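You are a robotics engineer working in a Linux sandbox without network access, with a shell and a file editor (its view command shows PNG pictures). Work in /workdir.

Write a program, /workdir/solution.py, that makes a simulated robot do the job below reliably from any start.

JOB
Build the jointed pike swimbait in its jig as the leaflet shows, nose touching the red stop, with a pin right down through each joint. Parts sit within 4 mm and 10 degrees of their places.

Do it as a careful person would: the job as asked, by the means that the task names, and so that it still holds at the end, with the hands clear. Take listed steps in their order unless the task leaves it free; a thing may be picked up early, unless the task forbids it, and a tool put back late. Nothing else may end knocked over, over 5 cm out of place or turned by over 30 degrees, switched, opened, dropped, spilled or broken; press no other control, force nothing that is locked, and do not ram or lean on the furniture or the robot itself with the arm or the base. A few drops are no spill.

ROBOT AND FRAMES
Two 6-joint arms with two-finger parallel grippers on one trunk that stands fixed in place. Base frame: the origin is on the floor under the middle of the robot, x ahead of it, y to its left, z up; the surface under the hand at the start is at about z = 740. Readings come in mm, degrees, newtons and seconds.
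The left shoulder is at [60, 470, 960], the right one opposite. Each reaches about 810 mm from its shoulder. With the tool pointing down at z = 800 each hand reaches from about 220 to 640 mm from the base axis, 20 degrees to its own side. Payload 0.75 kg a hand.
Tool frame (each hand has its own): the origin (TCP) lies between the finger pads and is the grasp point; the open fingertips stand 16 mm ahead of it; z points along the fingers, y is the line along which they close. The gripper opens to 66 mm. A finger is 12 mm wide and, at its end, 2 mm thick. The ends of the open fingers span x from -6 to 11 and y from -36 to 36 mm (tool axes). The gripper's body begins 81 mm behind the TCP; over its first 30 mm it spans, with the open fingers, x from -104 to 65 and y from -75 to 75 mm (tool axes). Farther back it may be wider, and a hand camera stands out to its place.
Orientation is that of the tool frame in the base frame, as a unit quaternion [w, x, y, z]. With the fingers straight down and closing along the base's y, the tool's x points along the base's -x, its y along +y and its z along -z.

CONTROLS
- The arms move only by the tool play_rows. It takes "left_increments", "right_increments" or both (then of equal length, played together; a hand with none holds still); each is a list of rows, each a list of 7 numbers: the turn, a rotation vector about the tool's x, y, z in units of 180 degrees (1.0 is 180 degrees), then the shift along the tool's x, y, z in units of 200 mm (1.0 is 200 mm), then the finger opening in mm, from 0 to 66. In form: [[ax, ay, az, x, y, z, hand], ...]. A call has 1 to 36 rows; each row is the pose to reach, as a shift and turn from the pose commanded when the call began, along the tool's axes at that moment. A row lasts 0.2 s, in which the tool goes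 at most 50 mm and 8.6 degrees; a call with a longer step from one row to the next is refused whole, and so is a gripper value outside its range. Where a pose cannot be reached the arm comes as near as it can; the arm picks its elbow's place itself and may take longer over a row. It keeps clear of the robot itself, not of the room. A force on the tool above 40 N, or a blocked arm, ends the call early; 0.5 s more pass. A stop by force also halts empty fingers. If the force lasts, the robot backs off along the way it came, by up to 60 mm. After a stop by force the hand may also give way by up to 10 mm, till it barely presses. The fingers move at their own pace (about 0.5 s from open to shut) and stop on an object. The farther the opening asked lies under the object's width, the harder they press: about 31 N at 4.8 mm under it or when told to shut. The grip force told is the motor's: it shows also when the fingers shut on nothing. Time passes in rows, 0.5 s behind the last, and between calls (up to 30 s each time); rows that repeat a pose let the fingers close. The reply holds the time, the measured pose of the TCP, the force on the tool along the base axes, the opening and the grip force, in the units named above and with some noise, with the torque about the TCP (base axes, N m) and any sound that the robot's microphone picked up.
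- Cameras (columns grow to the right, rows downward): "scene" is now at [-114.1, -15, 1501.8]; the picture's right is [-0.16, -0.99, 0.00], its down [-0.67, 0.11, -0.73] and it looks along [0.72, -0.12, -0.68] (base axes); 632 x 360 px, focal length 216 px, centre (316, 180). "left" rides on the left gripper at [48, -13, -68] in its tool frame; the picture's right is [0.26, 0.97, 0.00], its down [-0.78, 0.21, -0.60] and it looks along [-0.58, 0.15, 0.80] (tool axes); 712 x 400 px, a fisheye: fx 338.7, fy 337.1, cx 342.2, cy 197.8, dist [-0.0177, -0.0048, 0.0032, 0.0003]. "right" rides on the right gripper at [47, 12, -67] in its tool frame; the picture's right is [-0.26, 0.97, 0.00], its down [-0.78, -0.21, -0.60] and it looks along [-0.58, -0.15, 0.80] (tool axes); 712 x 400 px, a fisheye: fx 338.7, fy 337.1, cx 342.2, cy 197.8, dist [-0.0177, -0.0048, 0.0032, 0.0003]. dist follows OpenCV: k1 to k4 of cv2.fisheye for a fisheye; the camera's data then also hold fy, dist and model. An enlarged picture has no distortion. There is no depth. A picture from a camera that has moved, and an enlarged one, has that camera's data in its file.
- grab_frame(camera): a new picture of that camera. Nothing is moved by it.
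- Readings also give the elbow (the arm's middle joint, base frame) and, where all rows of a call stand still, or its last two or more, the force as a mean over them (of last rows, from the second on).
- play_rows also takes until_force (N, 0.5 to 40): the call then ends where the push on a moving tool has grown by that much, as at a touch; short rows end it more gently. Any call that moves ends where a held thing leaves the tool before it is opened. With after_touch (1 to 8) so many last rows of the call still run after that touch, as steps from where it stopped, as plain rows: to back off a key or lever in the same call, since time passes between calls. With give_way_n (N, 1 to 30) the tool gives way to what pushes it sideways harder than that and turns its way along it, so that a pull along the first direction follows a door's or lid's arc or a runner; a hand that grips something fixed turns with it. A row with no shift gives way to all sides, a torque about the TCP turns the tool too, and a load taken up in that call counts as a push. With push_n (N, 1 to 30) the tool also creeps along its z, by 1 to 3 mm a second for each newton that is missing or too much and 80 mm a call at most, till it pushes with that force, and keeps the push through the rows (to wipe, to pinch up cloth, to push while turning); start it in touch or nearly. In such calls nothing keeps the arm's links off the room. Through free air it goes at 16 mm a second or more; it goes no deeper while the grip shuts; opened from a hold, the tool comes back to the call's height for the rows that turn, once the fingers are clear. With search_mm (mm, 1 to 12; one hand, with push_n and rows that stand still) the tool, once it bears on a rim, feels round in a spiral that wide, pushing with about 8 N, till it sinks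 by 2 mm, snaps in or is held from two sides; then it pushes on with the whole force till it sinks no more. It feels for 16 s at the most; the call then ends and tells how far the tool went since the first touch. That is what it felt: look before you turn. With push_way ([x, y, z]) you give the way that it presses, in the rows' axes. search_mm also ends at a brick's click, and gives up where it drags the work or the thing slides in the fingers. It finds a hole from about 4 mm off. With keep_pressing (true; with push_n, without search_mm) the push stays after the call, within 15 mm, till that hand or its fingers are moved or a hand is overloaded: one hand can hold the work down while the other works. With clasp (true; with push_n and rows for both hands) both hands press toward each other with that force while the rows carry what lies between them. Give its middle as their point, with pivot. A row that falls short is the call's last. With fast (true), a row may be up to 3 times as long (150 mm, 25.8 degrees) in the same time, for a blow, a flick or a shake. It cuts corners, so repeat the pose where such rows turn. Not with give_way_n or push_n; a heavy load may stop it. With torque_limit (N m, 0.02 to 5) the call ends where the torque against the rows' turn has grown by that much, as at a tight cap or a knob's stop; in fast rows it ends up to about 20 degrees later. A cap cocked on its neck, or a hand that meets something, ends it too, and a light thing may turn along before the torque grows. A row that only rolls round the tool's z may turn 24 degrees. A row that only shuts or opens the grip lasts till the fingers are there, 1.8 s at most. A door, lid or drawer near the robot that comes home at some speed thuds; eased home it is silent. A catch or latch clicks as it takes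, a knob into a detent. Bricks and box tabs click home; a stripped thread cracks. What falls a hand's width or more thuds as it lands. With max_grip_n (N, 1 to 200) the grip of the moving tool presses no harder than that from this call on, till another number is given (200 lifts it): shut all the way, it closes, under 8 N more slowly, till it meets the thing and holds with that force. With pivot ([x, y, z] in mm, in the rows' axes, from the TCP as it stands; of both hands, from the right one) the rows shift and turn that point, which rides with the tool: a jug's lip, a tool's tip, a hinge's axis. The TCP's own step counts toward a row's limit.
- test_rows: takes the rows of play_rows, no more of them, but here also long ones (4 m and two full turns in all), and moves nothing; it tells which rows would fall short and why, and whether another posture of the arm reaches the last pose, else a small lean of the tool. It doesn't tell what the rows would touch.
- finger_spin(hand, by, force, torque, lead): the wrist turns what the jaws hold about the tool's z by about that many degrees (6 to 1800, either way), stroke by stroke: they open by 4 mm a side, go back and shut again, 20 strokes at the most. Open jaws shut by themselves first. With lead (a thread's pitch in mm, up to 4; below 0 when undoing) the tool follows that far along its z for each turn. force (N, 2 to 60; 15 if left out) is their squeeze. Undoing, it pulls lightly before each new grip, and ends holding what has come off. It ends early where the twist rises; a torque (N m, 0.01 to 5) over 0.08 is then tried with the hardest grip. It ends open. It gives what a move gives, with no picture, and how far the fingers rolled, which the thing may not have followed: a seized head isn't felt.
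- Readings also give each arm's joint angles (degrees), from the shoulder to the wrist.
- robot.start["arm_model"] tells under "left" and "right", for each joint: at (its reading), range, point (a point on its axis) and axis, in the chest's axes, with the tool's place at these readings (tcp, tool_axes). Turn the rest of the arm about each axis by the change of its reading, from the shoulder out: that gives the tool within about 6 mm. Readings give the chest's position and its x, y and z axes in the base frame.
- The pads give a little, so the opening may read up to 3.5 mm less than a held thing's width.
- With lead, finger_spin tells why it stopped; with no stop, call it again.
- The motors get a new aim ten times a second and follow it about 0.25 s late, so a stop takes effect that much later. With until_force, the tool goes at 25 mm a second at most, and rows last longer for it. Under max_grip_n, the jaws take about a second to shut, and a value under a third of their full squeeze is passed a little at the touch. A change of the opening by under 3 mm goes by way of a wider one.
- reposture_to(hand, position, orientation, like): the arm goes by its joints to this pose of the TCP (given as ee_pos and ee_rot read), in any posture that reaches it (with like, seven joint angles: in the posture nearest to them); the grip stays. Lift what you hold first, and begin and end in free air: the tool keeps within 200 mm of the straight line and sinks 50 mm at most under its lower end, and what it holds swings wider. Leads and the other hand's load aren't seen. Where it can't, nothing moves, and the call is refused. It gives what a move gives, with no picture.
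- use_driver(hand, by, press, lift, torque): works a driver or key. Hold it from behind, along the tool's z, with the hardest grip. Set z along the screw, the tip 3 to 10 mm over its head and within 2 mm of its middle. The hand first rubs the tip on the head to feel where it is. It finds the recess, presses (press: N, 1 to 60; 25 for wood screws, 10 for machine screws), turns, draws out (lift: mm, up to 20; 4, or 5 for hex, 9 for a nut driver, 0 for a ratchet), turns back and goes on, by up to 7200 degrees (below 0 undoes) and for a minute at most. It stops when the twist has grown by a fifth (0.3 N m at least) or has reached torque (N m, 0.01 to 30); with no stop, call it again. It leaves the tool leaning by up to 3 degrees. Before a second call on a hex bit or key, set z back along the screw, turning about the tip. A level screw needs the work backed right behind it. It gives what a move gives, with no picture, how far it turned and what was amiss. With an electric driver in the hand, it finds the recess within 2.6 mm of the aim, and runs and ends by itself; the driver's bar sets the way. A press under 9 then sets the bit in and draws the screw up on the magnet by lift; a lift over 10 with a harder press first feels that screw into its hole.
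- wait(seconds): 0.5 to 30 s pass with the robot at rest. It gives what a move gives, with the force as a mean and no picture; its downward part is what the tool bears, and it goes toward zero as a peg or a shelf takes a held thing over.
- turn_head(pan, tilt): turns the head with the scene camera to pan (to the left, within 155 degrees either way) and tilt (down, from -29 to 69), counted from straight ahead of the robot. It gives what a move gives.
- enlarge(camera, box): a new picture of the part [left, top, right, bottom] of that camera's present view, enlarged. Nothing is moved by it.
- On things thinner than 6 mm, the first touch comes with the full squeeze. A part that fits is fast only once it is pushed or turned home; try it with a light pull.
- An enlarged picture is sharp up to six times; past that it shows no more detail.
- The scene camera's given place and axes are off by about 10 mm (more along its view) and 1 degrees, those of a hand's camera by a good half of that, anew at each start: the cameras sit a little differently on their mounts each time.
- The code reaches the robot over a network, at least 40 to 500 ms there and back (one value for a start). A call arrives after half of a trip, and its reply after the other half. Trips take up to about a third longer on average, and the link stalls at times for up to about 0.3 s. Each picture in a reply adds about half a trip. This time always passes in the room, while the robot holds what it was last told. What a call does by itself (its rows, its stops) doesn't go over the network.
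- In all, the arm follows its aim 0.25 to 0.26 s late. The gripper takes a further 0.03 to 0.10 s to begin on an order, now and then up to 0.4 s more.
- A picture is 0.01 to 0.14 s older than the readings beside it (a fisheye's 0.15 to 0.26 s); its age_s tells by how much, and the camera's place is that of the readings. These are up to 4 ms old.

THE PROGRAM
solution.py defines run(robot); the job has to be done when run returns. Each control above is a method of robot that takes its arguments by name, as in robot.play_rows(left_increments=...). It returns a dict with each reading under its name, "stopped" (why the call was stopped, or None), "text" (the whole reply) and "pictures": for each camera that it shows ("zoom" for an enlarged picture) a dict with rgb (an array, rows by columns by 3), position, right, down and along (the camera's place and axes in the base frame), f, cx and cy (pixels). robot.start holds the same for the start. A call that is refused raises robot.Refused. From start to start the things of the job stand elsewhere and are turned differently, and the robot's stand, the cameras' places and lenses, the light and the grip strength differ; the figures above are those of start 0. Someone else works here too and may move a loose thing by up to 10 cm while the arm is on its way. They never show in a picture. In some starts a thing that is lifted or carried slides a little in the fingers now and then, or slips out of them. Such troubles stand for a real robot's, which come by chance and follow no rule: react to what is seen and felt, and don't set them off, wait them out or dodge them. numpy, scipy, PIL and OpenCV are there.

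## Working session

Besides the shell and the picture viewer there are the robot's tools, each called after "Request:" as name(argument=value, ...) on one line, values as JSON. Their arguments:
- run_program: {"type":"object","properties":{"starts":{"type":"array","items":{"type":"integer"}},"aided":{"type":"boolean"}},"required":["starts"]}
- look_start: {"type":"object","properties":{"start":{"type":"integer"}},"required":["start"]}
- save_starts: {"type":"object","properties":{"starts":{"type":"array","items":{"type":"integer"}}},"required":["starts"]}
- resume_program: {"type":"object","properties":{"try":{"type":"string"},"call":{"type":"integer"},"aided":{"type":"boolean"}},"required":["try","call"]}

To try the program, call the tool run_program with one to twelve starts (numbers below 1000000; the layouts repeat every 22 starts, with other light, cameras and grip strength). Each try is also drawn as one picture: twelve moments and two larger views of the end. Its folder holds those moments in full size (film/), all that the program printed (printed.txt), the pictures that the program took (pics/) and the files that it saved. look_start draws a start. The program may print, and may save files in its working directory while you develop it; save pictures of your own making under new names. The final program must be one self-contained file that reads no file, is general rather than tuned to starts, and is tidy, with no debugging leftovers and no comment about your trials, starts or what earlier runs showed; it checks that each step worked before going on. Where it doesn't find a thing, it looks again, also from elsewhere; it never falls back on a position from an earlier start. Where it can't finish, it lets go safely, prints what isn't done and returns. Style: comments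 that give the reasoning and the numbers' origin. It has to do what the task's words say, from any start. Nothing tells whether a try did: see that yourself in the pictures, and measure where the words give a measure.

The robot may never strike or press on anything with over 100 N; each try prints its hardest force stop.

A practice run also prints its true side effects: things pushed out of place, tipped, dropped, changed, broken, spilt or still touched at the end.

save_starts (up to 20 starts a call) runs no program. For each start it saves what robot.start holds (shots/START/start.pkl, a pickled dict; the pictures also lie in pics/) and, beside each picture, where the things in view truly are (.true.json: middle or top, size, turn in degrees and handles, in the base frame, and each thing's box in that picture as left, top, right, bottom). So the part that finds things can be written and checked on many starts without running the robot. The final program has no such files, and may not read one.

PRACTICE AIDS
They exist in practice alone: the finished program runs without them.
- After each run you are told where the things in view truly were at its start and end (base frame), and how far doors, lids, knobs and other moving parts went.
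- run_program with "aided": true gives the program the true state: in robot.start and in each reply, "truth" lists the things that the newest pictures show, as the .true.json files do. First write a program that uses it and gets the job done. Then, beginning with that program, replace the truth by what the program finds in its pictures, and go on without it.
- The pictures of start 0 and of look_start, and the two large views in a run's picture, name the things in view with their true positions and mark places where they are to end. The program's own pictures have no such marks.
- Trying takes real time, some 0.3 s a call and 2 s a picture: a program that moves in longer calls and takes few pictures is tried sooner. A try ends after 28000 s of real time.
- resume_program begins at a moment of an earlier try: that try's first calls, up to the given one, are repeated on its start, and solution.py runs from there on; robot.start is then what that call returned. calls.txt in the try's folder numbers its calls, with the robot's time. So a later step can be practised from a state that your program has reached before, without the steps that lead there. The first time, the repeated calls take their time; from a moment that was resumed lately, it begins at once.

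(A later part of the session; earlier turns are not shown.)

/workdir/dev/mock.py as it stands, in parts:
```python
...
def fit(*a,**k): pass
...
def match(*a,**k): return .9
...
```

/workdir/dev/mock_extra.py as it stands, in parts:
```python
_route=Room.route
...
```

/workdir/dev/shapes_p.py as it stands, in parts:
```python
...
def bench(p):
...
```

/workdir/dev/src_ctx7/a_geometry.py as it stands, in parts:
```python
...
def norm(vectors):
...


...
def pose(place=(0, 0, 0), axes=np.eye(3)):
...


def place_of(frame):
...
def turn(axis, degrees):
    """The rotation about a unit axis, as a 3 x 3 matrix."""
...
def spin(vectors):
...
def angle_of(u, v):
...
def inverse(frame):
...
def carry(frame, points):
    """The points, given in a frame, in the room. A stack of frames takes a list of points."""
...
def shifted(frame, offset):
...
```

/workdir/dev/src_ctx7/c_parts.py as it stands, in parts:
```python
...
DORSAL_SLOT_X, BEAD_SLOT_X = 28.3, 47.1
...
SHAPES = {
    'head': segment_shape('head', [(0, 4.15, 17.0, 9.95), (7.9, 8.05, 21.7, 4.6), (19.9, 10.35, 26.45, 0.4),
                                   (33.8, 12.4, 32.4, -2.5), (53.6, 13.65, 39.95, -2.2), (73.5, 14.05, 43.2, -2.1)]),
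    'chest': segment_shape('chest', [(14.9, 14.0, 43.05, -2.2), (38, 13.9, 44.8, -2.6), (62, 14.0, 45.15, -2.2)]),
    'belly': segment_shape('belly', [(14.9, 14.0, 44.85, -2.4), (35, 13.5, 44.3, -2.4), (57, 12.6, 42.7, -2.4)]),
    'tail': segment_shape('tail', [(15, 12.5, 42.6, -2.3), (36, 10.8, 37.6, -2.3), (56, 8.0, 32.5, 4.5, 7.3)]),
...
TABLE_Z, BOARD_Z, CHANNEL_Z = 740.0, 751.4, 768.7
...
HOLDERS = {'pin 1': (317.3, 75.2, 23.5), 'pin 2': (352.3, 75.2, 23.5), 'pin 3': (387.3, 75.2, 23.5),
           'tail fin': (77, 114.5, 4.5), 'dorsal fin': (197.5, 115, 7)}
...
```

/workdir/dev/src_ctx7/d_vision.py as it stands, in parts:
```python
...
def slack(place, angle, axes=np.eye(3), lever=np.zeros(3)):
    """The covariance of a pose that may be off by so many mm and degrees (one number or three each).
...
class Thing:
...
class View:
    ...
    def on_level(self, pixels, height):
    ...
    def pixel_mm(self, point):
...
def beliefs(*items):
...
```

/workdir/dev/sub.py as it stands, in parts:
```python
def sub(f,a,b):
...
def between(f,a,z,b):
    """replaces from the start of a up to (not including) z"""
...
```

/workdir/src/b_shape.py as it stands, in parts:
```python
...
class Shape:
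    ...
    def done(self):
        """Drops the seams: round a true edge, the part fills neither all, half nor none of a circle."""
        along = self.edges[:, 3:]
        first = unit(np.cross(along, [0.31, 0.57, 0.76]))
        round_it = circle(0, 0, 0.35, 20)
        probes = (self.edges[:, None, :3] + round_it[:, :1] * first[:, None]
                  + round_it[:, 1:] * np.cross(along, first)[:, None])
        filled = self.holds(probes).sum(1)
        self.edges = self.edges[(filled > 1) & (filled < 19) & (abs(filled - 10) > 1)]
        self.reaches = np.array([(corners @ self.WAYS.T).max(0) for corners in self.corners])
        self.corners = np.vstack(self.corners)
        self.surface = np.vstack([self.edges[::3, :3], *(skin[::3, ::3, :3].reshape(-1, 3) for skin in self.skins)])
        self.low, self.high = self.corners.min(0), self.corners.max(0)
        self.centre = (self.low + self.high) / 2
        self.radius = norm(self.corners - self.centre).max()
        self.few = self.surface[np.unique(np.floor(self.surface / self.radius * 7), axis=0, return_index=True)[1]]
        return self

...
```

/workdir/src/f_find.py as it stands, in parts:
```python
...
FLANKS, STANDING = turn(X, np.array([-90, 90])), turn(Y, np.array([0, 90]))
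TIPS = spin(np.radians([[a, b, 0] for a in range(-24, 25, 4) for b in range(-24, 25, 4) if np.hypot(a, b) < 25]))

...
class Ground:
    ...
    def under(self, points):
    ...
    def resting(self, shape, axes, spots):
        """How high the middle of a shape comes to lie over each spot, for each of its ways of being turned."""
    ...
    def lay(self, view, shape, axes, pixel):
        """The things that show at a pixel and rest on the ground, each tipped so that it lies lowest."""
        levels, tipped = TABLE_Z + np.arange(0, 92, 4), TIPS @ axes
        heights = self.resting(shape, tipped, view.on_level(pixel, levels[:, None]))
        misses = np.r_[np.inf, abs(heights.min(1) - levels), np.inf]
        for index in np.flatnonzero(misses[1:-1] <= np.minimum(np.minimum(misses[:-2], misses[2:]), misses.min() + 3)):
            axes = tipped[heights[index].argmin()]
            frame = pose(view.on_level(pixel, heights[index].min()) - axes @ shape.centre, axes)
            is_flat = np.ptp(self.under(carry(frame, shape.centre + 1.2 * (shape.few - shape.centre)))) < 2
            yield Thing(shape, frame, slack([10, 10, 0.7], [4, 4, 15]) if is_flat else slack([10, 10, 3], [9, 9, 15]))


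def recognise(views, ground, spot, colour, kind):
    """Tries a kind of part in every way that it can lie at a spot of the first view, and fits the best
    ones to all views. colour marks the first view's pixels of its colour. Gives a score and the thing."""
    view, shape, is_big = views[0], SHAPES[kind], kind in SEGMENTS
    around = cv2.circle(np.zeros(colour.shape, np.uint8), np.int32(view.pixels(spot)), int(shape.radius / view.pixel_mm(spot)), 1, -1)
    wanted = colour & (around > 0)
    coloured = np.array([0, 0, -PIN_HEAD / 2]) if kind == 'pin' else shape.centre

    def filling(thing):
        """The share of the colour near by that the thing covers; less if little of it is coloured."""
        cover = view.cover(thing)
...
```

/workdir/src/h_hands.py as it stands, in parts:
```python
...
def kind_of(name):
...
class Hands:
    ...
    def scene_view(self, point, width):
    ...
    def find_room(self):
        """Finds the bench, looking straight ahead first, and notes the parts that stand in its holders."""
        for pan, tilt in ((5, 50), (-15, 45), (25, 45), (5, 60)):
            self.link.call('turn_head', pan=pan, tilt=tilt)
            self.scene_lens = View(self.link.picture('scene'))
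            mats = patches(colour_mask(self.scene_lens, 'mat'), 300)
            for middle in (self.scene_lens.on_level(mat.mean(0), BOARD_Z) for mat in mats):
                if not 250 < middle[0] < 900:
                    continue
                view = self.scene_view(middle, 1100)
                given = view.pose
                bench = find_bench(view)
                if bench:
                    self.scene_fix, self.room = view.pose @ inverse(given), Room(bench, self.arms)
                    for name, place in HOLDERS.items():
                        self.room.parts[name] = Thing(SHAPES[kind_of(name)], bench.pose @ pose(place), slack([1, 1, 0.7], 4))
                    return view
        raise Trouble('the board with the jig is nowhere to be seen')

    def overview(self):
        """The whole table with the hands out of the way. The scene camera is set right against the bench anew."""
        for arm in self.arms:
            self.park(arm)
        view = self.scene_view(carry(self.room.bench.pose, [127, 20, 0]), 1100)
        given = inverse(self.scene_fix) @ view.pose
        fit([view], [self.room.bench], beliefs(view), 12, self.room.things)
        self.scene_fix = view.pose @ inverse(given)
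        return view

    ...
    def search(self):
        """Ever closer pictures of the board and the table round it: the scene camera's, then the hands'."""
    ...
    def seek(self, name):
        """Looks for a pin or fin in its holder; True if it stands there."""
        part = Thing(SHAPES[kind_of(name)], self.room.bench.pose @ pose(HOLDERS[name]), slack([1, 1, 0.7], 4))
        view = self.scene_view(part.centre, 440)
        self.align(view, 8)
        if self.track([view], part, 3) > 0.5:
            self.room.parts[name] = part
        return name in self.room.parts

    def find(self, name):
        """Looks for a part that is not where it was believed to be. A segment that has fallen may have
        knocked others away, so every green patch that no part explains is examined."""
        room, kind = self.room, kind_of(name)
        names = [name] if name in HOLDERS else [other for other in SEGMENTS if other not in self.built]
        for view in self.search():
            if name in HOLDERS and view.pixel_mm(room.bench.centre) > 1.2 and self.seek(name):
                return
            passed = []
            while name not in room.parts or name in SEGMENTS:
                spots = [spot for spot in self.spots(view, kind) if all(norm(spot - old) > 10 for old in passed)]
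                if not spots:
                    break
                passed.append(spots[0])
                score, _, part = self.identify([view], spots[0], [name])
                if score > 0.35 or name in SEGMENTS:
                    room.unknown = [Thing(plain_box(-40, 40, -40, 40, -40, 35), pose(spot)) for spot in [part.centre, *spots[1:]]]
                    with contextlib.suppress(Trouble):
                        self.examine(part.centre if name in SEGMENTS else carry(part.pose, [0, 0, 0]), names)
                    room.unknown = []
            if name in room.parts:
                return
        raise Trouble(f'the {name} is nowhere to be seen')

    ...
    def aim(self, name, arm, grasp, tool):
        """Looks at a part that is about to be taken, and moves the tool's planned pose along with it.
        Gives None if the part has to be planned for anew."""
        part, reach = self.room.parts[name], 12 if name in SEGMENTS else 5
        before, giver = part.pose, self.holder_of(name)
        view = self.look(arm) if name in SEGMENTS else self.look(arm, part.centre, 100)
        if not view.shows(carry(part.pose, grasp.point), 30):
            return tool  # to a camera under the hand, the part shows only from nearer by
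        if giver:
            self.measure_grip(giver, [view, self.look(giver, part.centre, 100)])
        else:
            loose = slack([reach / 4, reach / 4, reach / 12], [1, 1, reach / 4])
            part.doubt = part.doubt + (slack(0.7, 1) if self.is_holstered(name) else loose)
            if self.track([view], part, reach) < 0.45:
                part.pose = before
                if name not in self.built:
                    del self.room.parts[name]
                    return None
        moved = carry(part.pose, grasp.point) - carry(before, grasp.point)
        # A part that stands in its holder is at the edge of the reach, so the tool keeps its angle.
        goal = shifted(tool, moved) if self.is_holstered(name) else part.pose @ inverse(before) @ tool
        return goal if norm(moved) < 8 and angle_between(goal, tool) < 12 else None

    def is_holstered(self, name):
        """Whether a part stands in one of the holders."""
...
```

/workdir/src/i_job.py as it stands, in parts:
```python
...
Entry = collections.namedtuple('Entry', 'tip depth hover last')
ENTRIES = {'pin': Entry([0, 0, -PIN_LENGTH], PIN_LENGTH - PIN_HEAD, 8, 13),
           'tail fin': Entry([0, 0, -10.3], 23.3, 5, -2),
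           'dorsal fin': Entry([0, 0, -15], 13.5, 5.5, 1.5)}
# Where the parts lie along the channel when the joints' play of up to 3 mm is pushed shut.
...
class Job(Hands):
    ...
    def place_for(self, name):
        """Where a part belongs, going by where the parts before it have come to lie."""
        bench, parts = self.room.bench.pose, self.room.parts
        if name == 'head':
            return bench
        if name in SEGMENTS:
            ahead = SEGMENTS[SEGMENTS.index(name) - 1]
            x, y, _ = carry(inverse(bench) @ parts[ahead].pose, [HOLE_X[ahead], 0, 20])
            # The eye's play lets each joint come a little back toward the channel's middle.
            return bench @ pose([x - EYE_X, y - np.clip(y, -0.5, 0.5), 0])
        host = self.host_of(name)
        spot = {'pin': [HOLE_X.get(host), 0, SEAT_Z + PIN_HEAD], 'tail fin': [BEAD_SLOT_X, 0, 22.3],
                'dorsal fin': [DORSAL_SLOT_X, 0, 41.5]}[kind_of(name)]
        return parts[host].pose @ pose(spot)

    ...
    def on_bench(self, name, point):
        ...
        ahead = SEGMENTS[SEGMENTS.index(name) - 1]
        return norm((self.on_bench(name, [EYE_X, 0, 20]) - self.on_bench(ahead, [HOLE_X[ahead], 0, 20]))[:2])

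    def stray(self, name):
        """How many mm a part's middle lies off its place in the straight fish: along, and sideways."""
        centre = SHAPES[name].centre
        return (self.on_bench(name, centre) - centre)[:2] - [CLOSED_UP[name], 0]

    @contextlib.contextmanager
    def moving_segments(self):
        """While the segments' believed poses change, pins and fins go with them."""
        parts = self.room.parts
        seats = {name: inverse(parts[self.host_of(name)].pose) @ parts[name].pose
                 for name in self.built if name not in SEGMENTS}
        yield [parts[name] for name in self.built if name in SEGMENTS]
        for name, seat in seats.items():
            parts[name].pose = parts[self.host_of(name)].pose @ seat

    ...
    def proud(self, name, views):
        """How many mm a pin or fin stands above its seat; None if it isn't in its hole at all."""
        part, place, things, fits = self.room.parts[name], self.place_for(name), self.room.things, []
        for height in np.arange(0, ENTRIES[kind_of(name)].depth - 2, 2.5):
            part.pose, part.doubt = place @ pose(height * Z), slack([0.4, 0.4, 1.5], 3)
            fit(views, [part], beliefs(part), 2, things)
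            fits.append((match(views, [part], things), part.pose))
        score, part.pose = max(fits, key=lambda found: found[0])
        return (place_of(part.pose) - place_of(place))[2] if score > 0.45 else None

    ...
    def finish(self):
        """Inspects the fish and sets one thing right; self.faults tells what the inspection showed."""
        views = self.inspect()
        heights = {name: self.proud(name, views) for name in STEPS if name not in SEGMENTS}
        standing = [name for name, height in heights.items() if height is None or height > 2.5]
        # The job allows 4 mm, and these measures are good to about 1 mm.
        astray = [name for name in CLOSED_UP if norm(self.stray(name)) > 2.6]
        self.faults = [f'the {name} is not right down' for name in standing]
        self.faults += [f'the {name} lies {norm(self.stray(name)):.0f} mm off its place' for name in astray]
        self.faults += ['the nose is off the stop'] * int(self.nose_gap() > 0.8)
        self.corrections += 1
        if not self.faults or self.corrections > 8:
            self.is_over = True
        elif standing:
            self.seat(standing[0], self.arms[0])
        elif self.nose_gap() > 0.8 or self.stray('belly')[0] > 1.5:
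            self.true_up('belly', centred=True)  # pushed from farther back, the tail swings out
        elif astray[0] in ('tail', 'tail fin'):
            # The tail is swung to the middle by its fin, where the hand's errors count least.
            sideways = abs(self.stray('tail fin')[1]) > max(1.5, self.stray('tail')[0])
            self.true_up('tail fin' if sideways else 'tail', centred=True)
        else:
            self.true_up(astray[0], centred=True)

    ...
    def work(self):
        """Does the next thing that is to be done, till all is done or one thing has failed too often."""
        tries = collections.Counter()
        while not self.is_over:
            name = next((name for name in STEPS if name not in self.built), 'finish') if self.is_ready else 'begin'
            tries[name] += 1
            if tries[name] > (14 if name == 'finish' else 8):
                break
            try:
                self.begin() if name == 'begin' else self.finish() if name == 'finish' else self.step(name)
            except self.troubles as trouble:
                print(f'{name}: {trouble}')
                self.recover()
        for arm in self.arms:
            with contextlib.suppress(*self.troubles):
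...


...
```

```bash
cd /workdir && cat dev/dbg.py dev/sm.sh dev/lg.sh; cat dev/mock.py | head -150
```

```text
# ===== development trailer =====
import pickle, traceback, base64, zlib, os, time as _time, io as _io
np.set_printoptions(precision=1, suppress=True, linewidth=200)
class DBG: calls=0; job=None; n=0; pics=[]; out=None; resume=None; stop=None; verbose=False; truth={}
def note(*a):
    print('%4d %6.1f'%(DBG.calls,DBG.job.link.readings['time']),*a,file=DBG.out,flush=True)
def _b(P):
    if DBG.job.room is None: return place_of(P)
    P=inverse(DBG.job.room.bench.pose)@P; return '%s r%s'%(place_of(P),np.degrees(rotation_vector(P)))
def _name(t):
    return next((k for k,v in DBG.job.room.parts.items() if v is t),'?')
_call=Link.call
def call(self,control,**k):
    r=_call(self,control,**k); DBG.calls+=1
    for t in r.get('truth') or []:
        if 'yaw' in t: DBG.truth[t['name']+(str(int((t['centre'][1]+2000)//22)) if 'pin' in t['name'] else '')]=t
    if r.get('stopped') or 'sound' in r.get('text','') or 'heard' in r.get('text',''): note('REPLY',control,r.get('stopped'),[l for l in r['text'].splitlines() if not l.startswith(('left_','right_','chest','head','time'))])
    return r
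Link.call=call
_picture=Link.picture
def picture(self,camera,box=None):
    p=_picture(self,camera,box); DBG.pics.append(dict(p,rgb=cv2.imencode('.png',np.asarray(p['rgb'],np.uint8))[1],cam=camera,call=DBG.calls,truth=self.readings.get('truth'))); return p
Link.picture=picture
_vinit=View.__init__
def vinit(self,p): _vinit(self,p); self.index=len(DBG.pics)-1
View.__init__=vinit
def keep(view,tag):
    room=DBG.job.room
    if view.index>=0: DBG.pics[view.index].update(pose=view.pose,tag=tag,bench=room.bench.pose,parts={k:t.pose for k,t in room.parts.items()},riders=[at for _,at in view.riders],doubt=view.doubt)
def wrap(cls,name,before=None,after=None):
    f=getattr(cls,name)
    def g(self,*a,**k):
        m=before(self,*a,**k) if before else None
        r=f(self,*a,**k)
        if after: after(self,r,m,*a,**k)
        return r
    setattr(cls,name,g)
def _F(a): return 'F%s w%.1f g%.0f'%(np.array(a.link.readings[a.side+'_wrist_force']),a.width,a.link.readings[a.side+'_grasp_force'])
def _held(a): return (' held '+_b(a.held.pose)) if a.held else ''
def _miss(a,goal,point=(2.5,0,11)): return (carry(a.tool,point)-carry(goal,point))@axes_of(DBG.job.room.bench.pose)
wrap(Arm,'settle',lambda s,*a,**k:DBG.calls,lambda s,r,m,goal,point=(2.5,0,11),*a,**k:note('settle',s.side[0],r,DBG.calls-m,'miss',_miss(s,goal,point),_F(s)))
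wrap(Arm,'land',lambda s,*a,**k:DBG.calls,lambda s,r,m,goal,point,*a,**k:note('land',s.side[0],r,DBG.calls-m,'miss',_miss(s,goal,point),_F(s)))
wrap(Arm,'glide',None,lambda s,r,m,goal,*a,**k:note('   glide',s.side[0],'miss',_miss(s,goal),_F(s),_held(s)))
wrap(Arm,'sink',lambda s,*a,**k:DBG.calls,lambda s,r,m,goal,point=PADS,*a,**k:note('sink',s.side[0],r,DBG.calls-m,'miss',_miss(s,goal,point),_F(s)))
wrap(Arm,'set_fingers',None,lambda s,r,m,*a,**k:note('fingers',s.side[0],_F(s)))
wrap(Arm,'find_mount',None,lambda s,r,m,*a,**k:note('mount',s.side[0],r,place_of(s.mount)))
wrap(Hands,'travel',None,lambda s,r,m,a,goal:note('travel',a.side[0],_b(goal),'miss',_miss(a,goal),'q',a.joints(a.reading).round(),_F(a)))
wrap(Hands,'align',lambda s,v,*a,**k:v.pose,lambda s,r,m,v,reach,*a,**k:(note('   align pic',v.index,'reach %.0f score %.2f'%(reach,r),'moved',twist_between(m,v.pose,[0,0,120])*[1,1,1,57,57,57]),keep(v,'align')))
wrap(Hands,'track',lambda s,v,p,*a,**k:p.pose,lambda s,r,m,vs,p,*a,**k:(note('track',_name(p),'pics',[v.index for v in vs],'%.2f'%r,_b(p.pose),'moved',twist_between(m,p.pose,p.pivot)*[1,1,1,57,57,57]),[keep(v,'track') for v in vs]))
wrap(Hands,'survey',None,lambda s,r,m,*a,**k:note('survey',*['%s %s;'%(n,_b(s.room.parts[n].pose)) for n in SEGMENTS if n in s.room.parts]))
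wrap(Hands,'identify',None,lambda s,r,m,vs,spot,names:(note('identify',[v.index for v in vs],_b(pose(spot))[:22],'%.2f'%r[0],r[1],'centre',carry(inverse(s.room.bench.pose),r[2].centre),'yaw %.0f tilt %.0f'%(np.degrees(np.arctan2(*(inverse(s.room.bench.pose)@r[2].pose)[1::-1,0])),angle_of(r[2].pose[:3,2],Z))),[(keep(v,'identify'),DBG.pics[v.index]['parts'].update({r[1]:r[2].pose})) for v in vs]))
wrap(Hands,'find',lambda s,n:(note('FIND',n),_all(n))[0],lambda s,r,m,n:(note('FOUND',n,carry(inverse(s.room.bench.pose),s.room.parts[n].centre)),_all(n)))
def _all(n):
    T=DBG.truth; j=T.get('swimbait jig')
    if j: note('TRUE',*['%s %s y%.0f t%.0f;'%(k.replace('pike ','')[:9],np.array([j['centre'][1]+129-t['centre'][1],t['centre'][0]-j['centre'][0],t['centre'][2]-769]).round(1),(t['yaw']-j['yaw']+180)%360-180,t['tilt']) for k,t in T.items() if kind_of(n) in k and (('fin' in n)==('fin' in k))])
wrap(Hands,'take',lambda s,n,arm,g,tool,*a,**k:note('take',n,arm.side,'at',g.point,'tilt %.0f'%angle_of(tool[:3,2],-Z),'camera','up' if tool[2,0]>0 else 'down'),lambda s,r,m,*a,**k:r or note('NOT TAKEN'))
wrap(Hands,'measure_grip',lambda s,a,vs:a.held.pose,lambda s,r,m,a,vs:(note('grip',_name(a.held),'pics',[v.index for v in vs],'%.2f'%r,'moved (tool axes)',(twist_between(m,a.held.pose,a.grasp.point).reshape(2,3)@axes_of(a.tool)).ravel()*[1,1,1,57,57,57]),[keep(v,'grip') for v in vs]))
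wrap(Job,'slide',None,lambda s,r,m,n,a,p:note('HOME',n,'misfit %.1f'%(s.misfit(n) if n in SEGMENTS[1:] else 0),*[_b(s.room.parts[k].pose) for k in s.built if k in SEGMENTS]))
_review=Job.review
def review(s,vs,*o):
    _review(s,vs,*o); DBG.views=vs; [keep(v,'review') for v in vs]; S=[s.room.parts[k] for k in s.built if k in SEGMENTS]
    if S and not o: note('review',[v.index for v in vs],'%.2f'%match(vs,S,s.room.things),*['%s'%s.on_bench(k,SHAPES[k].centre) for k in s.built if k in SEGMENTS],'nose %.1f'%s.nose_gap())
Job.review=review
def _sighted(s,r,m,name,arm,*a,**k):
    vs=DBG.views; B=axes_of(s.room.bench.pose)
    note('SIGHT',name,r,[v.index for v in vs],'tip',s.tip_of(name)@B,'axis',np.degrees(arm.held.pose[:3,2]@B)[:2],'host',_b(s.room.parts[s.host_of(name)].pose),['%.2f'%v.match(t,s.room.things)[0] for t in (arm.held,s.room.parts[s.host_of(name)]) for v in vs]); [keep(v,'sight') for v in vs]
wrap(Job,'proud',None,lambda s,r,m,n,vs:(note('PROUD',n,r if r is None else round(r,1),[v.index for v in vs],'%.2f'%match(vs,[s.room.parts[n]],s.room.things),_b(s.room.parts[n].pose)),[keep(v,'proud') for v in vs]))
wrap(Job,'press',lambda s,n:note('PRESS',n))
wrap(Job,'true_up',lambda s,n,**k:note('TRUE_UP',n,k))
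wrap(Job,'inspect',None,lambda s,r,m:_truth())
wrap(Job,'finish',lambda s:checkpoint(s,'finish'))
wrap(Arm,'draw_out',lambda s,*a,**k:DBG.calls,lambda s,r,m,*a,**k:note('draw_out',r,DBG.calls-m,_F(s)))
wrap(Job,'sight',None,_sighted)
wrap(Arm,'play',None,lambda s,r,m,*a,**k:DBG.verbose and note('        play',s.side[0],_F(s)))
DBG.moves=[]
def _played(s,r,m,*a,**k):
    R=s.link.readings; DBG.moves.append(dict(call=DBG.calls,side=s.side,c0=m[0],r0=m[1],c=s.joints(s.command),r=s.joints(s.reading),taken=s.taken,bias=s.bias,tool=s.tool,F=R[s.side+'_wrist_force'],M=R[s.side+'_torque']))
wrap(Arm,'play',lambda s,*a,**k:(s.joints(s.command),s.joints(s.reading)),_played)
wrap(Arm,'nudge',lambda s,sh,p,*a,**k:carry(s.tool,p),lambda s,r,m,sh,p,*a,**k:DBG.verbose and note('      nudge',sh,'got',carry(s.tool,p)-m,_F(s)))
class _P(pickle.Pickler):
    def persistent_id(self,o):
        if isinstance(o,Link): return 'link'
        if o is BENCH: return 'bench'
        if isinstance(o,Shape): return next(('shape '+k for k,v in SHAPES.items() if v is o),None)
        if isinstance(o,type) and o.__name__ in('Job','Arm','Room','Thing','View','Shape','Grasp'): return 'class '+o.__name__
    def reducer_override(self,o):
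        if isinstance(o,(Job,Arm,Room,Thing,View,Shape)):
            d=dict(o.__dict__)
            if isinstance(o,View): d.update(rgb=None,pyramid=None,fields={})
            d.pop('troubles',None)
            return (object.__new__,(type(o),),d)
        return NotImplemented
def checkpoint(job,tag):
    try: f=_io.BytesIO(); _P(f).dump(job); open('state_%d.pkl'%DBG.calls,'wb').write(f.getvalue())
    except Exception as e: tag+=' (not saved: %s)'%e
    note('=== CHECKPOINT',tag)
def _truth():
    T=DBG.truth; j=T.get('swimbait jig')
    if j: note('TRUTH',*['%s %s y%.0f t%.0f;'%(k.replace('pike ','')[:9],np.array([j['centre'][1]+129-t['centre'][1],t['centre'][0]-j['centre'][0],t['centre'][2]-769]).round(1),(t['yaw']-j['yaw']+180)%360-180,t['tilt']) for k,t in T.items() if k.startswith(('pike','hinge','tail','dorsal')) and abs(t['centre'][0]-j['centre'][0])<30])
def _step(s,name):
    checkpoint(s,name+' real %.0f cpu %.0f'%(_time.time()-DBG.t0,_time.process_time())); _truth()
    if DBG.stop==name: raise SystemError('stop')
wrap(Job,'step',_step,None)
_tinit=Trouble.__init__
def tinit(self,*a): _tinit(self,*a); note('TROUBLE',*a)
Trouble.__init__=tinit
def run(robot):
    DBG.out=open('log.txt','w')
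    if DBG.resume:
        link=Link(robot)
        class U(pickle.Unpickler):
            def persistent_load(self,k): return link if k=='link' else BENCH if k=='bench' else SHAPES[k[6:]] if k.startswith('shape') else globals()[k[6:]]
        DBG.calls,blob=DBG.resume; DBG.job=U(_io.BytesIO(zlib.decompress(base64.b64decode(blob)))).load()
    else: DBG.job=Job(robot)
    DBG.job.troubles=(Trouble,robot.Refused)
    for a in DBG.job.arms: a.__dict__.setdefault('landings',0); a.__dict__.setdefault('grasp',None)
    t0=DBG.t0=_time.time()
    try: DBG.job.work()
    except SystemError as e: note('STOP',e); print('STOP',e)
    except Exception: note(traceback.format_exc()); print(traceback.format_exc()[-300:])
    finally:
        checkpoint(DBG.job,'end'); _truth(); note('real %.0f s, %d pictures'%(_time.time()-t0,len(DBG.pics))); pickle.dump(DBG.pics,open('pics.pkl','wb')); pickle.dump(DBG.moves,open('moves.pkl','wb'))
#!/bin/bash
# dev/sm.sh RUN [pattern] : summary
grep "CHECKPOINT\|TROUBLE\|PRESS\|TRUE_UP\|NOT TAKEN\|real .* pictures${2:+\\|$2}" /workdir/runs/$1/log.txt | sed 's/=== CHECKPOINT/==/; s/real [0-9]* cpu.*//; s/  */ /g; s/\[ /[/g' | awk '{$2=""; print}' | cut -c1-${W:-110} | tr '\n' '|'; echo
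#!/bin/bash
# dev/lg.sh RUN from to [extra grep -v pattern]
awk -v a=$2 -v b=$3 '($1+0>=a && $1+0<=b) || $1+0==0' /workdir/runs/$1/log.txt | grep -v "align pic\|^    \+[a-z~^]\|^  File\|${4:-zzzz}" | cut -c1-${W:-175}
"""python3 dev/mock.py starts... : runs solution.py (dbg build) on a kinematic mock with vision stubbed"""
import sys,os,pickle,json,time
src=open('/workdir/solution.py').read()
exec(compile(src,'solution.py','exec'))
def truth(s):
    th={}
    for c in ['scene','left','right']:
        for t in json.load(open(f'/workdir/shots/{s}/pics/000_{c}.true.json'))['things']: th[t['name']]=t
    return th
class Mock:
    Refused=RuntimeError
    def __init__(m,s):
        m.start=pickle.load(open(f'/workdir/shots/{s}/start.pkl','rb')); m.r={k:v for k,v in m.start.items() if k!='pictures'}; m.cmd={}; m.t=0; m.w=20; m.rng=np.random.default_rng(s)
        for side in('left','right'):
            w,x,y,z=m.r[side+'_ee_rot']; m.cmd[side]=pose(m.r[side+'_ee_pos'],Rotation.from_quat([x,y,z,w]).as_matrix())
    def reply(m,**k): return dict(m.r,time=m.t,stopped=None,text='',**k)
    def play_rows(m,**k):
        for side in('left','right'):
            rows=k.get(side+'_increments')
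            if rows:
                rows=np.array(rows); assert len(rows)<=36 and np.isfinite(rows).all()
                P=m.cmd[side]@pose(rows[:,3:6]*200,spin(rows[:,:3]*np.pi)); Q=np.concatenate([m.cmd[side][None],P])
                assert norm(np.diff(place_of(Q),axis=0)).max()<50 and angle_between(Q[1:],Q[:-1]).max()<8.6
                arm=DBG.job.arms[side=='right']; q=arm.joints(P[-1]); m.cmd[side]=P[-1]
                R=arm.chain(q-arm.SAG*q[1]-arm.taken)[2]; R=shifted(R,m.rng.normal(0,.3,3))
                x,y,z,w=Rotation.from_matrix(axes_of(R)).as_quat(); m.r[side+'_ee_pos']=list(place_of(R)); m.r[side+'_ee_rot']=[w,x,y,z]
                if rows[-1,6]>0: m.r[side+'_width']=rows[-1,6]
                elif m.r[side+'_width']>m.w+8: m.r[side+'_width']=m.w-.7
                m.t+=.2*len(rows)+.7
        return m.reply()
    def turn_head(m,**k): return m.reply()
    def wait(m,**k): return m.reply()
    def grab_frame(m,camera,box=None):
        p=dict(m.start['pictures'][camera]); p['rgb']=p['rgb'][:8,:8]; return m.reply(pictures={camera:p})
    enlarge=grab_frame
def find_room(self):
    sh={4:50,14:50,8:-50}.get(S,0); b=Thing(BENCH,pose([485,175.5+sh,CHANNEL_Z],turn(Z,-90))); self.room=Room(b,self.arms)
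    for k,t in truth(S).items():
        if k.startswith('pike'):
            n=k.split()[1]; ax=turn(Z,t['yaw'])@(turn(X,90) if t['tilt']>60 else np.eye(3))
            self.room.parts[n]=Thing(SHAPES[n],pose(np.array(t['centre'])-ax@SHAPES[n].centre,ax))
    for n,h in HOLDERS.items(): self.room.parts[n]=Thing(SHAPES[kind_of(n)],b.pose@pose(h))
Hands.find_room=find_room; Hands.survey=lambda s,*a,**k:None
def fit(*a,**k): pass
def slide(*a,**k): return np.eye(4),1.0
def match(*a,**k): return .9
View.match=lambda *a,**k:(.9,200)
Arm.find_mount=lambda *a:True
Arm.is_placed=lambda *a:True
Arm.learn=lambda s,v:None
wrap(Hands,'take',lambda s,n,arm,g,*a,**k:setattr(s.link.robot,'w',g.width))
if os.path.exists('/workdir/dev/mock_extra.py'): exec(open('/workdir/dev/mock_extra.py').read())
for S in map(int,sys.argv[1:]):
    os.makedirs(f'/tmp/mock/{S}',exist_ok=True); os.chdir(f'/tmp/mock/{S}'); DBG.calls=0; DBG.pics=[]; DBG.moves=[]; t0=time.time()
    R=Mock(S); run(R); print('start',S,'built',len(DBG.job.built),'calls',DBG.calls,'sim %.0f'%R.t,'cpu %.0f'%(time.time()-t0),flush=True)
```

```bash
cd /workdir && cat dev/sub.py && cat dev/t1.py && cat dev/t8.py && ls runs | tail -20
```

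```text
def sub(f,a,b):
    f='/workdir/'+f; s=open(f).read(); assert s.count(a)==1,(f,s.count(a),a); open(f,'w').write(s.replace(a,b))
def between(f,a,z,b):
    """replaces from the start of a up to (not including) z"""
    f='/workdir/'+f; s=open(f).read(); assert s.count(a)==1,(f,s.count(a),a); i=s.index(a); j=s.index(z,i+len(a)) if z else len(s); open(f,'w').write(s[:i]+b+s[j:])
exec(open('/workdir/dev/base.py').read())
ims=[];R=[]
for s in map(int,sys.argv[1:]):
    L=pickle.load(open(f'runs/015_start{s}/log.pkl','rb'))
    v=View(L[1]); g=v.pose; t0=time.time(); b=find_bench(v); fix=v.pose@inverse(g)
    T=[t for t in L[0]['truth'] if t['name'].startswith('pike')]
    sh={4:50,14:50,8:-50}.get(s,0)
    toroom=b.pose@inverse(pose([485,175.5+sh,CHANNEL_Z],turn(Z,-90))); G=Ground([b])
    for p,t in zip(L[2:6],T):
        z=View(p); z.pose=fix@z.pose; c=carry(toroom,np.array(t['centre'],float))
        green=colour_mask(z,'head')
        pa=min(patches(green,150),key=lambda q:norm(q-z.pixels(c)).min())
        t0=time.time(); best={k:recognise([z],G,z.on_level(pa.mean(0),BOARD_Z+15),green,k) for k in SEGMENTS}
        k=max(best,key=lambda k:best[k][0]); th=best[k][1]; name=t['name'].split()[1]
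        P=inverse(toroom)@best[name][1].pose
        print(s,name,'OK ' if k==name else 'BAD',' '.join('%.2f'%best[k][0] for k in SEGMENTS),'d',(carry(P,SHAPES[name].centre)-t['centre']).round(0),'yaw %.0f/%.0f tilt %.0f/%.0f'%(np.degrees(np.arctan2(P[1,0],P[0,0])),t['yaw'],angle_of(P[:3,2],Z),t['tilt']),'t %.1f'%(time.time()-t0),flush=True)
exec(open('/workdir/dev/base.py').read())
new=recognise
old={}; old.update(globals()); exec(open('/workdir/dev/src_ctx7/f_find.py').read(),old)
ims=[]
for s in map(int,sys.argv[1:]):
    L=pickle.load(open(f'runs/015_start{s}/log.pkl','rb'))
    v=View(L[1]); g=v.pose; b=find_bench(v); fix=v.pose@inverse(g)
    T=[t for t in L[0]['truth'] if t['name'].startswith('pike')]
    sh={4:50,14:50,8:-50}.get(s,0)
    toroom=b.pose@inverse(pose([485,175.5+sh,CHANNEL_Z],turn(Z,-90))); G=Ground([b])
    p,t=L[2],T[0]
    z=View(p); z.pose=fix@z.pose; c=carry(toroom,np.array(t['centre'],float))
    green=colour_mask(z,'head')
    pa=min(patches(green,150),key=lambda q:norm(q-z.pixels(c)).min())
    for sc,th in (old['recognise'](z,b,pa.mean(0),green,SHAPES['head'],[b]),new([z],G,z.on_level(pa.mean(0),BOARD_Z+15),green,'head')):
        P=inverse(toroom)@th.pose
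        print(s,'%.2f'%sc,'d',(carry(P,SHAPES['head'].centre)-t['centre']).round(0),'yaw %.0f/%.0f tilt %.0f/%.0f'%(np.degrees(np.arctan2(P[1,0],P[0,0])),t['yaw'],angle_of(P[:3,2],Z),t['tilt']))
        ims.append(overlay(z,[th],[b],crop=True,margin=12))
mont(ims,6,260)
029_start67
029_start68
029_start69
029_start72
029_start73
029_start79
029_start80
029_start81
029_start82
029_start83
029_start85
030_start66
031_start66
031_start67
031_start68
031_start69
031_start72
031_start73
031_start79
031_start80
```

```bash
cd /workdir && cat > /tmp/e.py <<'EOF'
exec(open('/workdir/dev/sub.py').read())
sub('src/b_shape.py',"""        self.few = self.surface[np.unique(np.floor(self.surface / self.radius * 7), axis=0, return_index=True)[1]]
""","""        spread = np.unique(np.floor(self.surface / self.radius * 7), axis=0, return_index=True)[1]
        outermost = np.unique((self.surface @ self.WAYS.T).argmax(0))
        self.few = self.surface[np.union1d(spread, outermost)]  # enough to tell how it rests
""")
sub('src/f_find.py',"""        heights = self.resting(shape, tipped, view.on_level(pixel, levels[:, None]))
        misses = np.r_[np.inf, abs(heights.min(1) - levels), np.inf]
        for index in np.flatnonzero(misses[1:-1] <= np.minimum(np.minimum(misses[:-2], misses[2:]), misses.min() + 3)):
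            axes = tipped[heights[index].argmin()]
            frame = pose(view.on_level(pixel, heights[index].min()) - axes @ shape.centre, axes)
""","""        heights = self.resting(shape, tipped, view.on_level(pixel, levels[:, None]))
        # A part doesn't tip off its flat side for a small gain.
        tips = (heights + angle_of(TIPS[:, 2], Z) * shape.radius / 600).argmin(1)
        heights = heights[np.arange(len(levels)), tips]
        misses = np.r_[np.inf, abs(heights - levels), np.inf]
        for index in np.flatnonzero(misses[1:-1] <= np.minimum(np.minimum(misses[:-2], misses[2:]), misses.min() + 3)):
            axes = tipped[tips[index]]
            frame = pose(view.on_level(pixel, heights[index]) - axes @ shape.centre, axes)
""")
# seek / find
sub('src/h_hands.py',"""        part = Thing(SHAPES[kind_of(name)], self.room.bench.pose @ pose(HOLDERS[name]), slack([1, 1, 0.7], 4))
        view = self.scene_view(part.centre, 440)
""","""        part = self.holstered(name)
        self.overview()
        view = self.scene_view(part.centre, 440)
""")
sub('src/h_hands.py',"""                    for name, place in HOLDERS.items():
                        self.room.parts[name] = Thing(SHAPES[kind_of(name)], bench.pose @ pose(place), slack([1, 1, 0.7], 4))
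""","""                    self.room.parts = {name: self.holstered(name) for name in HOLDERS}
""")
sub('src/h_hands.py',"""    def overview(self):
""","""    def holstered(self, name):
        \"\"\"A pin or fin as it stands in its holder.\"\"\"
        return Thing(SHAPES[kind_of(name)], self.room.bench.pose @ pose(HOLDERS[name]), slack([1, 1, 0.7], 4))

    def overview(self):
""")
sub('src/h_hands.py',"""        for view in self.search():
            if name in HOLDERS and view.pixel_mm(room.bench.centre) > 1.2 and self.seek(name):
                return
            passed = []
""","""        if name in HOLDERS and self.seek(name):
            return
        for view in self.search():
            passed = []
""")
sub('src/h_hands.py',"""        # A part that stands in its holder is at the edge of the reach, so the tool keeps its angle.
        goal = shifted(tool, moved) if self.is_holstered(name) else part.pose @ inverse(before) @ tool
""","""        # A pin or fin that stands upright shows end on, which tells little of its angle.
        keeps_angle = name in HOLDERS and (name in self.built or self.is_holstered(name))
        goal = shifted(tool, moved) if keeps_angle else part.pose @ inverse(before) @ tool
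""")
# job
sub('src/i_job.py',"""'tail fin': Entry([0, 0, -10.3], 23.3, 5, -2),
           'dorsal fin': Entry([0, 0, -15], 13.5, 5.5, 1.5)}""","""'tail fin': Entry([0, 0, -10.3], 23.3, 5, -4),
           'dorsal fin': Entry([0, 0, -15], 12.7, 5.5, 0.7)}""")
sub('src/i_job.py',"[DORSAL_SLOT_X, 0, 41.5]","[DORSAL_SLOT_X, 0, 42.3]")
sub('src/i_job.py',"""        for height in np.arange(0, ENTRIES[kind_of(name)].depth - 2, 2.5):
            part.pose, part.doubt = place @ pose(height * Z), slack([0.4, 0.4, 1.5], 3)
            fit(views, [part], beliefs(part), 2, things)
            fits.append((match(views, [part], things), part.pose))
""","""        # The tail fin's weight makes it sag in its slot, and it can swing a little to either side.
        leans = turn(Z, np.array([0, -5, 5])) @ turn(Y, 4) if name == 'tail fin' else [np.eye(3)]
        for height, lean in itertools.product(np.arange(0, ENTRIES[kind_of(name)].depth - 2, 2.5), leans):
            part.pose = place @ pose(height * Z, lean)
            part.doubt = slack([0.4, 0.4, 1.5], 3, lever=part.centre - place_of(part.pose))
            fit(views, [part], beliefs(part), 2, things)
            fits.append((match(views, [part], things), part.pose))
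""")
sub('src/i_job.py',"""    @contextlib.contextmanager
    def moving_segments""","""    def is_askew(self, name):
        \"\"\"The job allows 10 degrees, of which the tail fin's sag takes up to 6.\"\"\"
        return abs((self.on_bench(name, X) - self.on_bench(name, 0 * X))[1]) > np.sin(np.radians(6))

    @contextlib.contextmanager
    def moving_segments""")
sub('src/i_job.py',"""if norm(self.stray(name)) > 2.6]""","""if norm(self.stray(name)) > 2.6 or self.is_askew(name)]""")
sub('src/i_job.py',"""[f'the {name} lies {norm(self.stray(name)):.0f} mm off its place' for name in astray]""","""[f'the {name} lies askew or off its place' for name in astray]""")
sub('src/i_job.py',"self.corrections > 8","self.corrections > 12")
sub('src/i_job.py',"(14 if name == 'finish' else 8)","(18 if name == 'finish' else 8)")
sub('src/i_job.py',"""            sideways = abs(self.stray('tail fin')[1]) > max(1.5, self.stray('tail')[0])
""","""            sideways = abs(self.stray('tail fin')[1]) > max(1.5, self.stray('tail')[0]) or self.is_askew('tail fin')
""")
EOF
python3 /tmp/e.py && python3 dev/build.py dbg.py && (python3 dev/t1.py 2 3 4 6 7 > /tmp/t1a.txt 2>&1 & python3 dev/t1.py 8 9 10 12 18 > /tmp/t1b.txt 2>&1 & python3 dev/mock.py 0 6 > /tmp/m1.txt 2>&1 & python3 dev/mock.py 4 8 > /tmp/m2.txt 2>&1; wait; cat /tmp/t1a.txt /tmp/t1b.txt /tmp/m1.txt /tmp/m2.txt | cut -c1-130)
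```

```text
2409 lines
2 head OK  0.79 0.51 0.48 0.35 d [ 0. -1.  1.] yaw 177/177 tilt 1/0 t 19.7
2 chest OK  0.46 0.70 0.41 0.36 d [ 1. -0.  1.] yaw -134/-134 tilt 0/0 t 19.2
2 belly OK  0.36 0.39 0.72 0.36 d [ 1. -1. -1.] yaw -26/-25 tilt 18/17 t 19.6
2 tail OK  0.44 0.37 0.44 0.67 d [ 0. -1.  0.] yaw 32/34 tilt 91/90 t 17.4
3 head OK  0.73 0.48 0.35 0.41 d [ 1.  0. -2.] yaw 149/150 tilt 20/18 t 14.3
3 chest OK  0.51 0.77 0.50 0.39 d [ 1.  0. -1.] yaw 95/95 tilt 1/0 t 8.2
3 belly OK  0.44 0.53 0.78 0.37 d [ 1. -2. -1.] yaw 13/14 tilt 0/0 t 7.5
3 tail OK  0.43 0.37 0.45 0.75 d [-0. -1.  1.] yaw -51/-49 tilt 1/0 t 9.0
4 head OK  0.81 0.50 0.46 0.32 d [-0. -1.  1.] yaw -168/-167 tilt 8/8 t 7.2
4 chest OK  0.43 0.72 0.50 0.39 d [ 1. -1.  1.] yaw 65/66 tilt 2/0 t 9.1
4 belly OK  0.39 0.42 0.72 0.40 d [ 1. -1.  0.] yaw -39/-39 tilt 2/0 t 8.1
4 tail OK  0.35 0.37 0.40 0.67 d [ 1. -0. -0.] yaw -32/-30 tilt 1/0 t 9.3
6 head OK  0.64 0.32 0.38 0.37 d [ 0. -0.  1.] yaw 53/55 tilt 95/92 t 10.7
6 chest OK  0.52 0.74 0.56 0.37 d [ 0. -1.  1.] yaw -4/-5 tilt 2/0 t 10.9
6 belly OK  0.42 0.40 0.74 0.39 d [ 2. -3. -1.] yaw -83/-83 tilt 1/0 t 10.7
6 tail OK  0.39 0.47 0.44 0.71 d [ 0. -1.  0.] yaw 101/99 tilt 1/0 t 7.4
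7 head OK  0.82 0.37 0.47 0.42 d [ 1.  0. -1.] yaw 139/139 tilt 0/0 t 9.0
7 chest OK  0.48 0.79 0.57 0.39 d [ 2.  0. -1.] yaw -8/-8 tilt 1/0 t 8.4
7 belly OK  0.57 0.59 0.81 0.38 d [ 2. -3. -0.] yaw -1/-1 tilt 1/0 t 8.2
7 tail BAD 0.45 0.38 0.40 0.43 d [ 3.  0. -0.] yaw 14/11 tilt 19/7 t 7.9
8 head OK  0.80 0.37 0.34 0.29 d [-1. -1.  3.] yaw -127/-127 tilt 0/0 t 20.5
8 chest OK  0.43 0.71 0.34 0.37 d [ 3.  1. -3.] yaw -72/-71 tilt 17/17 t 19.7
8 belly OK  0.49 0.42 0.72 0.43 d [ 2. -1. -2.] yaw 5/5 tilt 22/21 t 19.0
8 tail OK  0.43 0.33 0.40 0.68 d [ 0. -1.  1.] yaw 125/125 tilt 1/0 t 17.2
9 head OK  0.62 0.34 0.40 0.27 d [ 0. -1. -0.] yaw 127/127 tilt 92/90 t 14.2
9 chest OK  0.51 0.75 0.50 0.41 d [ 1. -1.  1.] yaw -43/-43 tilt 1/0 t 8.3
9 belly OK  0.45 0.48 0.75 0.36 d [ 0. -2.  1.] yaw 10/10 tilt 0/0 t 8.3
9 tail OK  0.38 0.32 0.36 0.71 d [-0. -2.  1.] yaw -118/-118 tilt 0/0 t 8.0
10 head OK  0.69 0.34 0.42 0.29 d [ 0. -0.  0.] yaw 30/30 tilt 1/0 t 8.8
10 chest OK  0.37 0.68 0.48 0.50 d [-0. -1. -0.] yaw 22/23 tilt 91/90 t 8.5
10 belly OK  0.46 0.49 0.82 0.38 d [-0. -1.  1.] yaw -98/-97 tilt 1/0 t 8.8
10 tail OK  0.44 0.35 0.34 0.74 d [-0. -0.  1.] yaw -161/-161 tilt 0/0 t 9.2
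12 head OK  0.81 0.48 0.56 0.40 d [ 0. -1.  0.] yaw 27/27 tilt 15/16 t 12.8
12 chest OK  0.50 0.85 0.58 0.47 d [ 0. -1.  1.] yaw -85/-85 tilt 1/0 t 9.2
12 belly OK  0.45 0.50 0.78 0.42 d [-0. -1.  1.] yaw 13/14 tilt 1/0 t 8.6
12 tail OK  0.49 0.35 0.43 0.75 d [-0. -1.  1.] yaw -98/-97 tilt 1/0 t 9.0
18 head OK  0.73 0.49 0.54 0.42 d [-0. -0. -0.] yaw -79/-80 tilt 91/90 t 8.5
18 chest OK  0.54 0.81 0.55 0.37 d [ 2.  1. -1.] yaw 165/165 tilt 1/0 t 8.4
18 belly OK  0.55 0.56 0.80 0.45 d [-0. -0.  1.] yaw -109/-108 tilt 89/90 t 10.4
18 tail OK  0.47 0.50 0.52 0.78 d [-0. -1.  1.] yaw -67/-68 tilt 1/0 t 7.7
The swimbait is built.
start 0 built 9 calls 336 sim 474 cpu 35
The swimbait is built.
start 6 built 9 calls 349 sim 494 cpu 50
The swimbait is built.
start 4 built 9 calls 328 sim 448 cpu 35
The swimbait is built.
start 8 built 9 calls 346 sim 482 cpu 56
```

```bash
cd /workdir && cat > /tmp/e.py <<'EOF'
exec(open('/workdir/dev/sub.py').read())
sub('src/f_find.py',"TIPS = spin(np.radians([[a, b, 0] for a in range(-24, 25, 4) for b in range(-24, 25, 4) if np.hypot(a, b) < 25]))",
"TIPS = np.radians([[a, b, 0] for a in range(-24, 25, 4) for b in range(-24, 25, 4) if np.hypot(a, b) < 25])")
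between('src/f_find.py',"        levels, tipped = TABLE_Z","\n\ndef recognise",'''        levels = TABLE_Z + np.arange(0, 92, 4)
        heights = self.resting(shape, spin(TIPS) @ axes, view.on_level(pixel, levels[:, None]))
        # A part doesn't tip off its flat side for a small gain.
        best = (heights + 0.1 * shape.radius * norm(TIPS)).argmin(1)
        heights, tips = heights[np.arange(len(levels)), best], TIPS[best]
        misses = np.r_[np.inf, abs(heights - levels), np.inf]
        for index in np.flatnonzero(misses[1:-1] <= np.minimum(np.minimum(misses[:-2], misses[2:]), misses.min() + 3)):
            # Whether it tips over an edge all the way is a matter of a mm.
            for share in (1, 0.4) if norm(tips[index]) > 0.15 else (1,):
                tipped = spin(share * tips[index]) @ axes
                frame = pose(view.on_level(pixel, heights[index]) - tipped @ shape.centre, tipped)
                is_flat = np.ptp(self.under(carry(frame, shape.centre + 1.2 * (shape.few - shape.centre)))) < 2
                yield Thing(shape, frame, slack([10, 10, 0.7], [4, 4, 15]) if is_flat else slack([10, 10, 3], [9, 9, 15]))
''')
EOF
python3 /tmp/e.py && nproc && (for g in "2 3 4" "6 7 8" "9 10" "12 18"; do OMP_NUM_THREADS=1 python3 dev/t1.py $g > "/tmp/t1_${g// /_}.txt" 2>&1 & done; wait; cat /tmp/t1_*.txt | awk '{print $1,$2,$3,$4,$5,$6,$7,$(NF-2),$NF}' | column -c 200)
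```

```text
2bash: column: command not found
```

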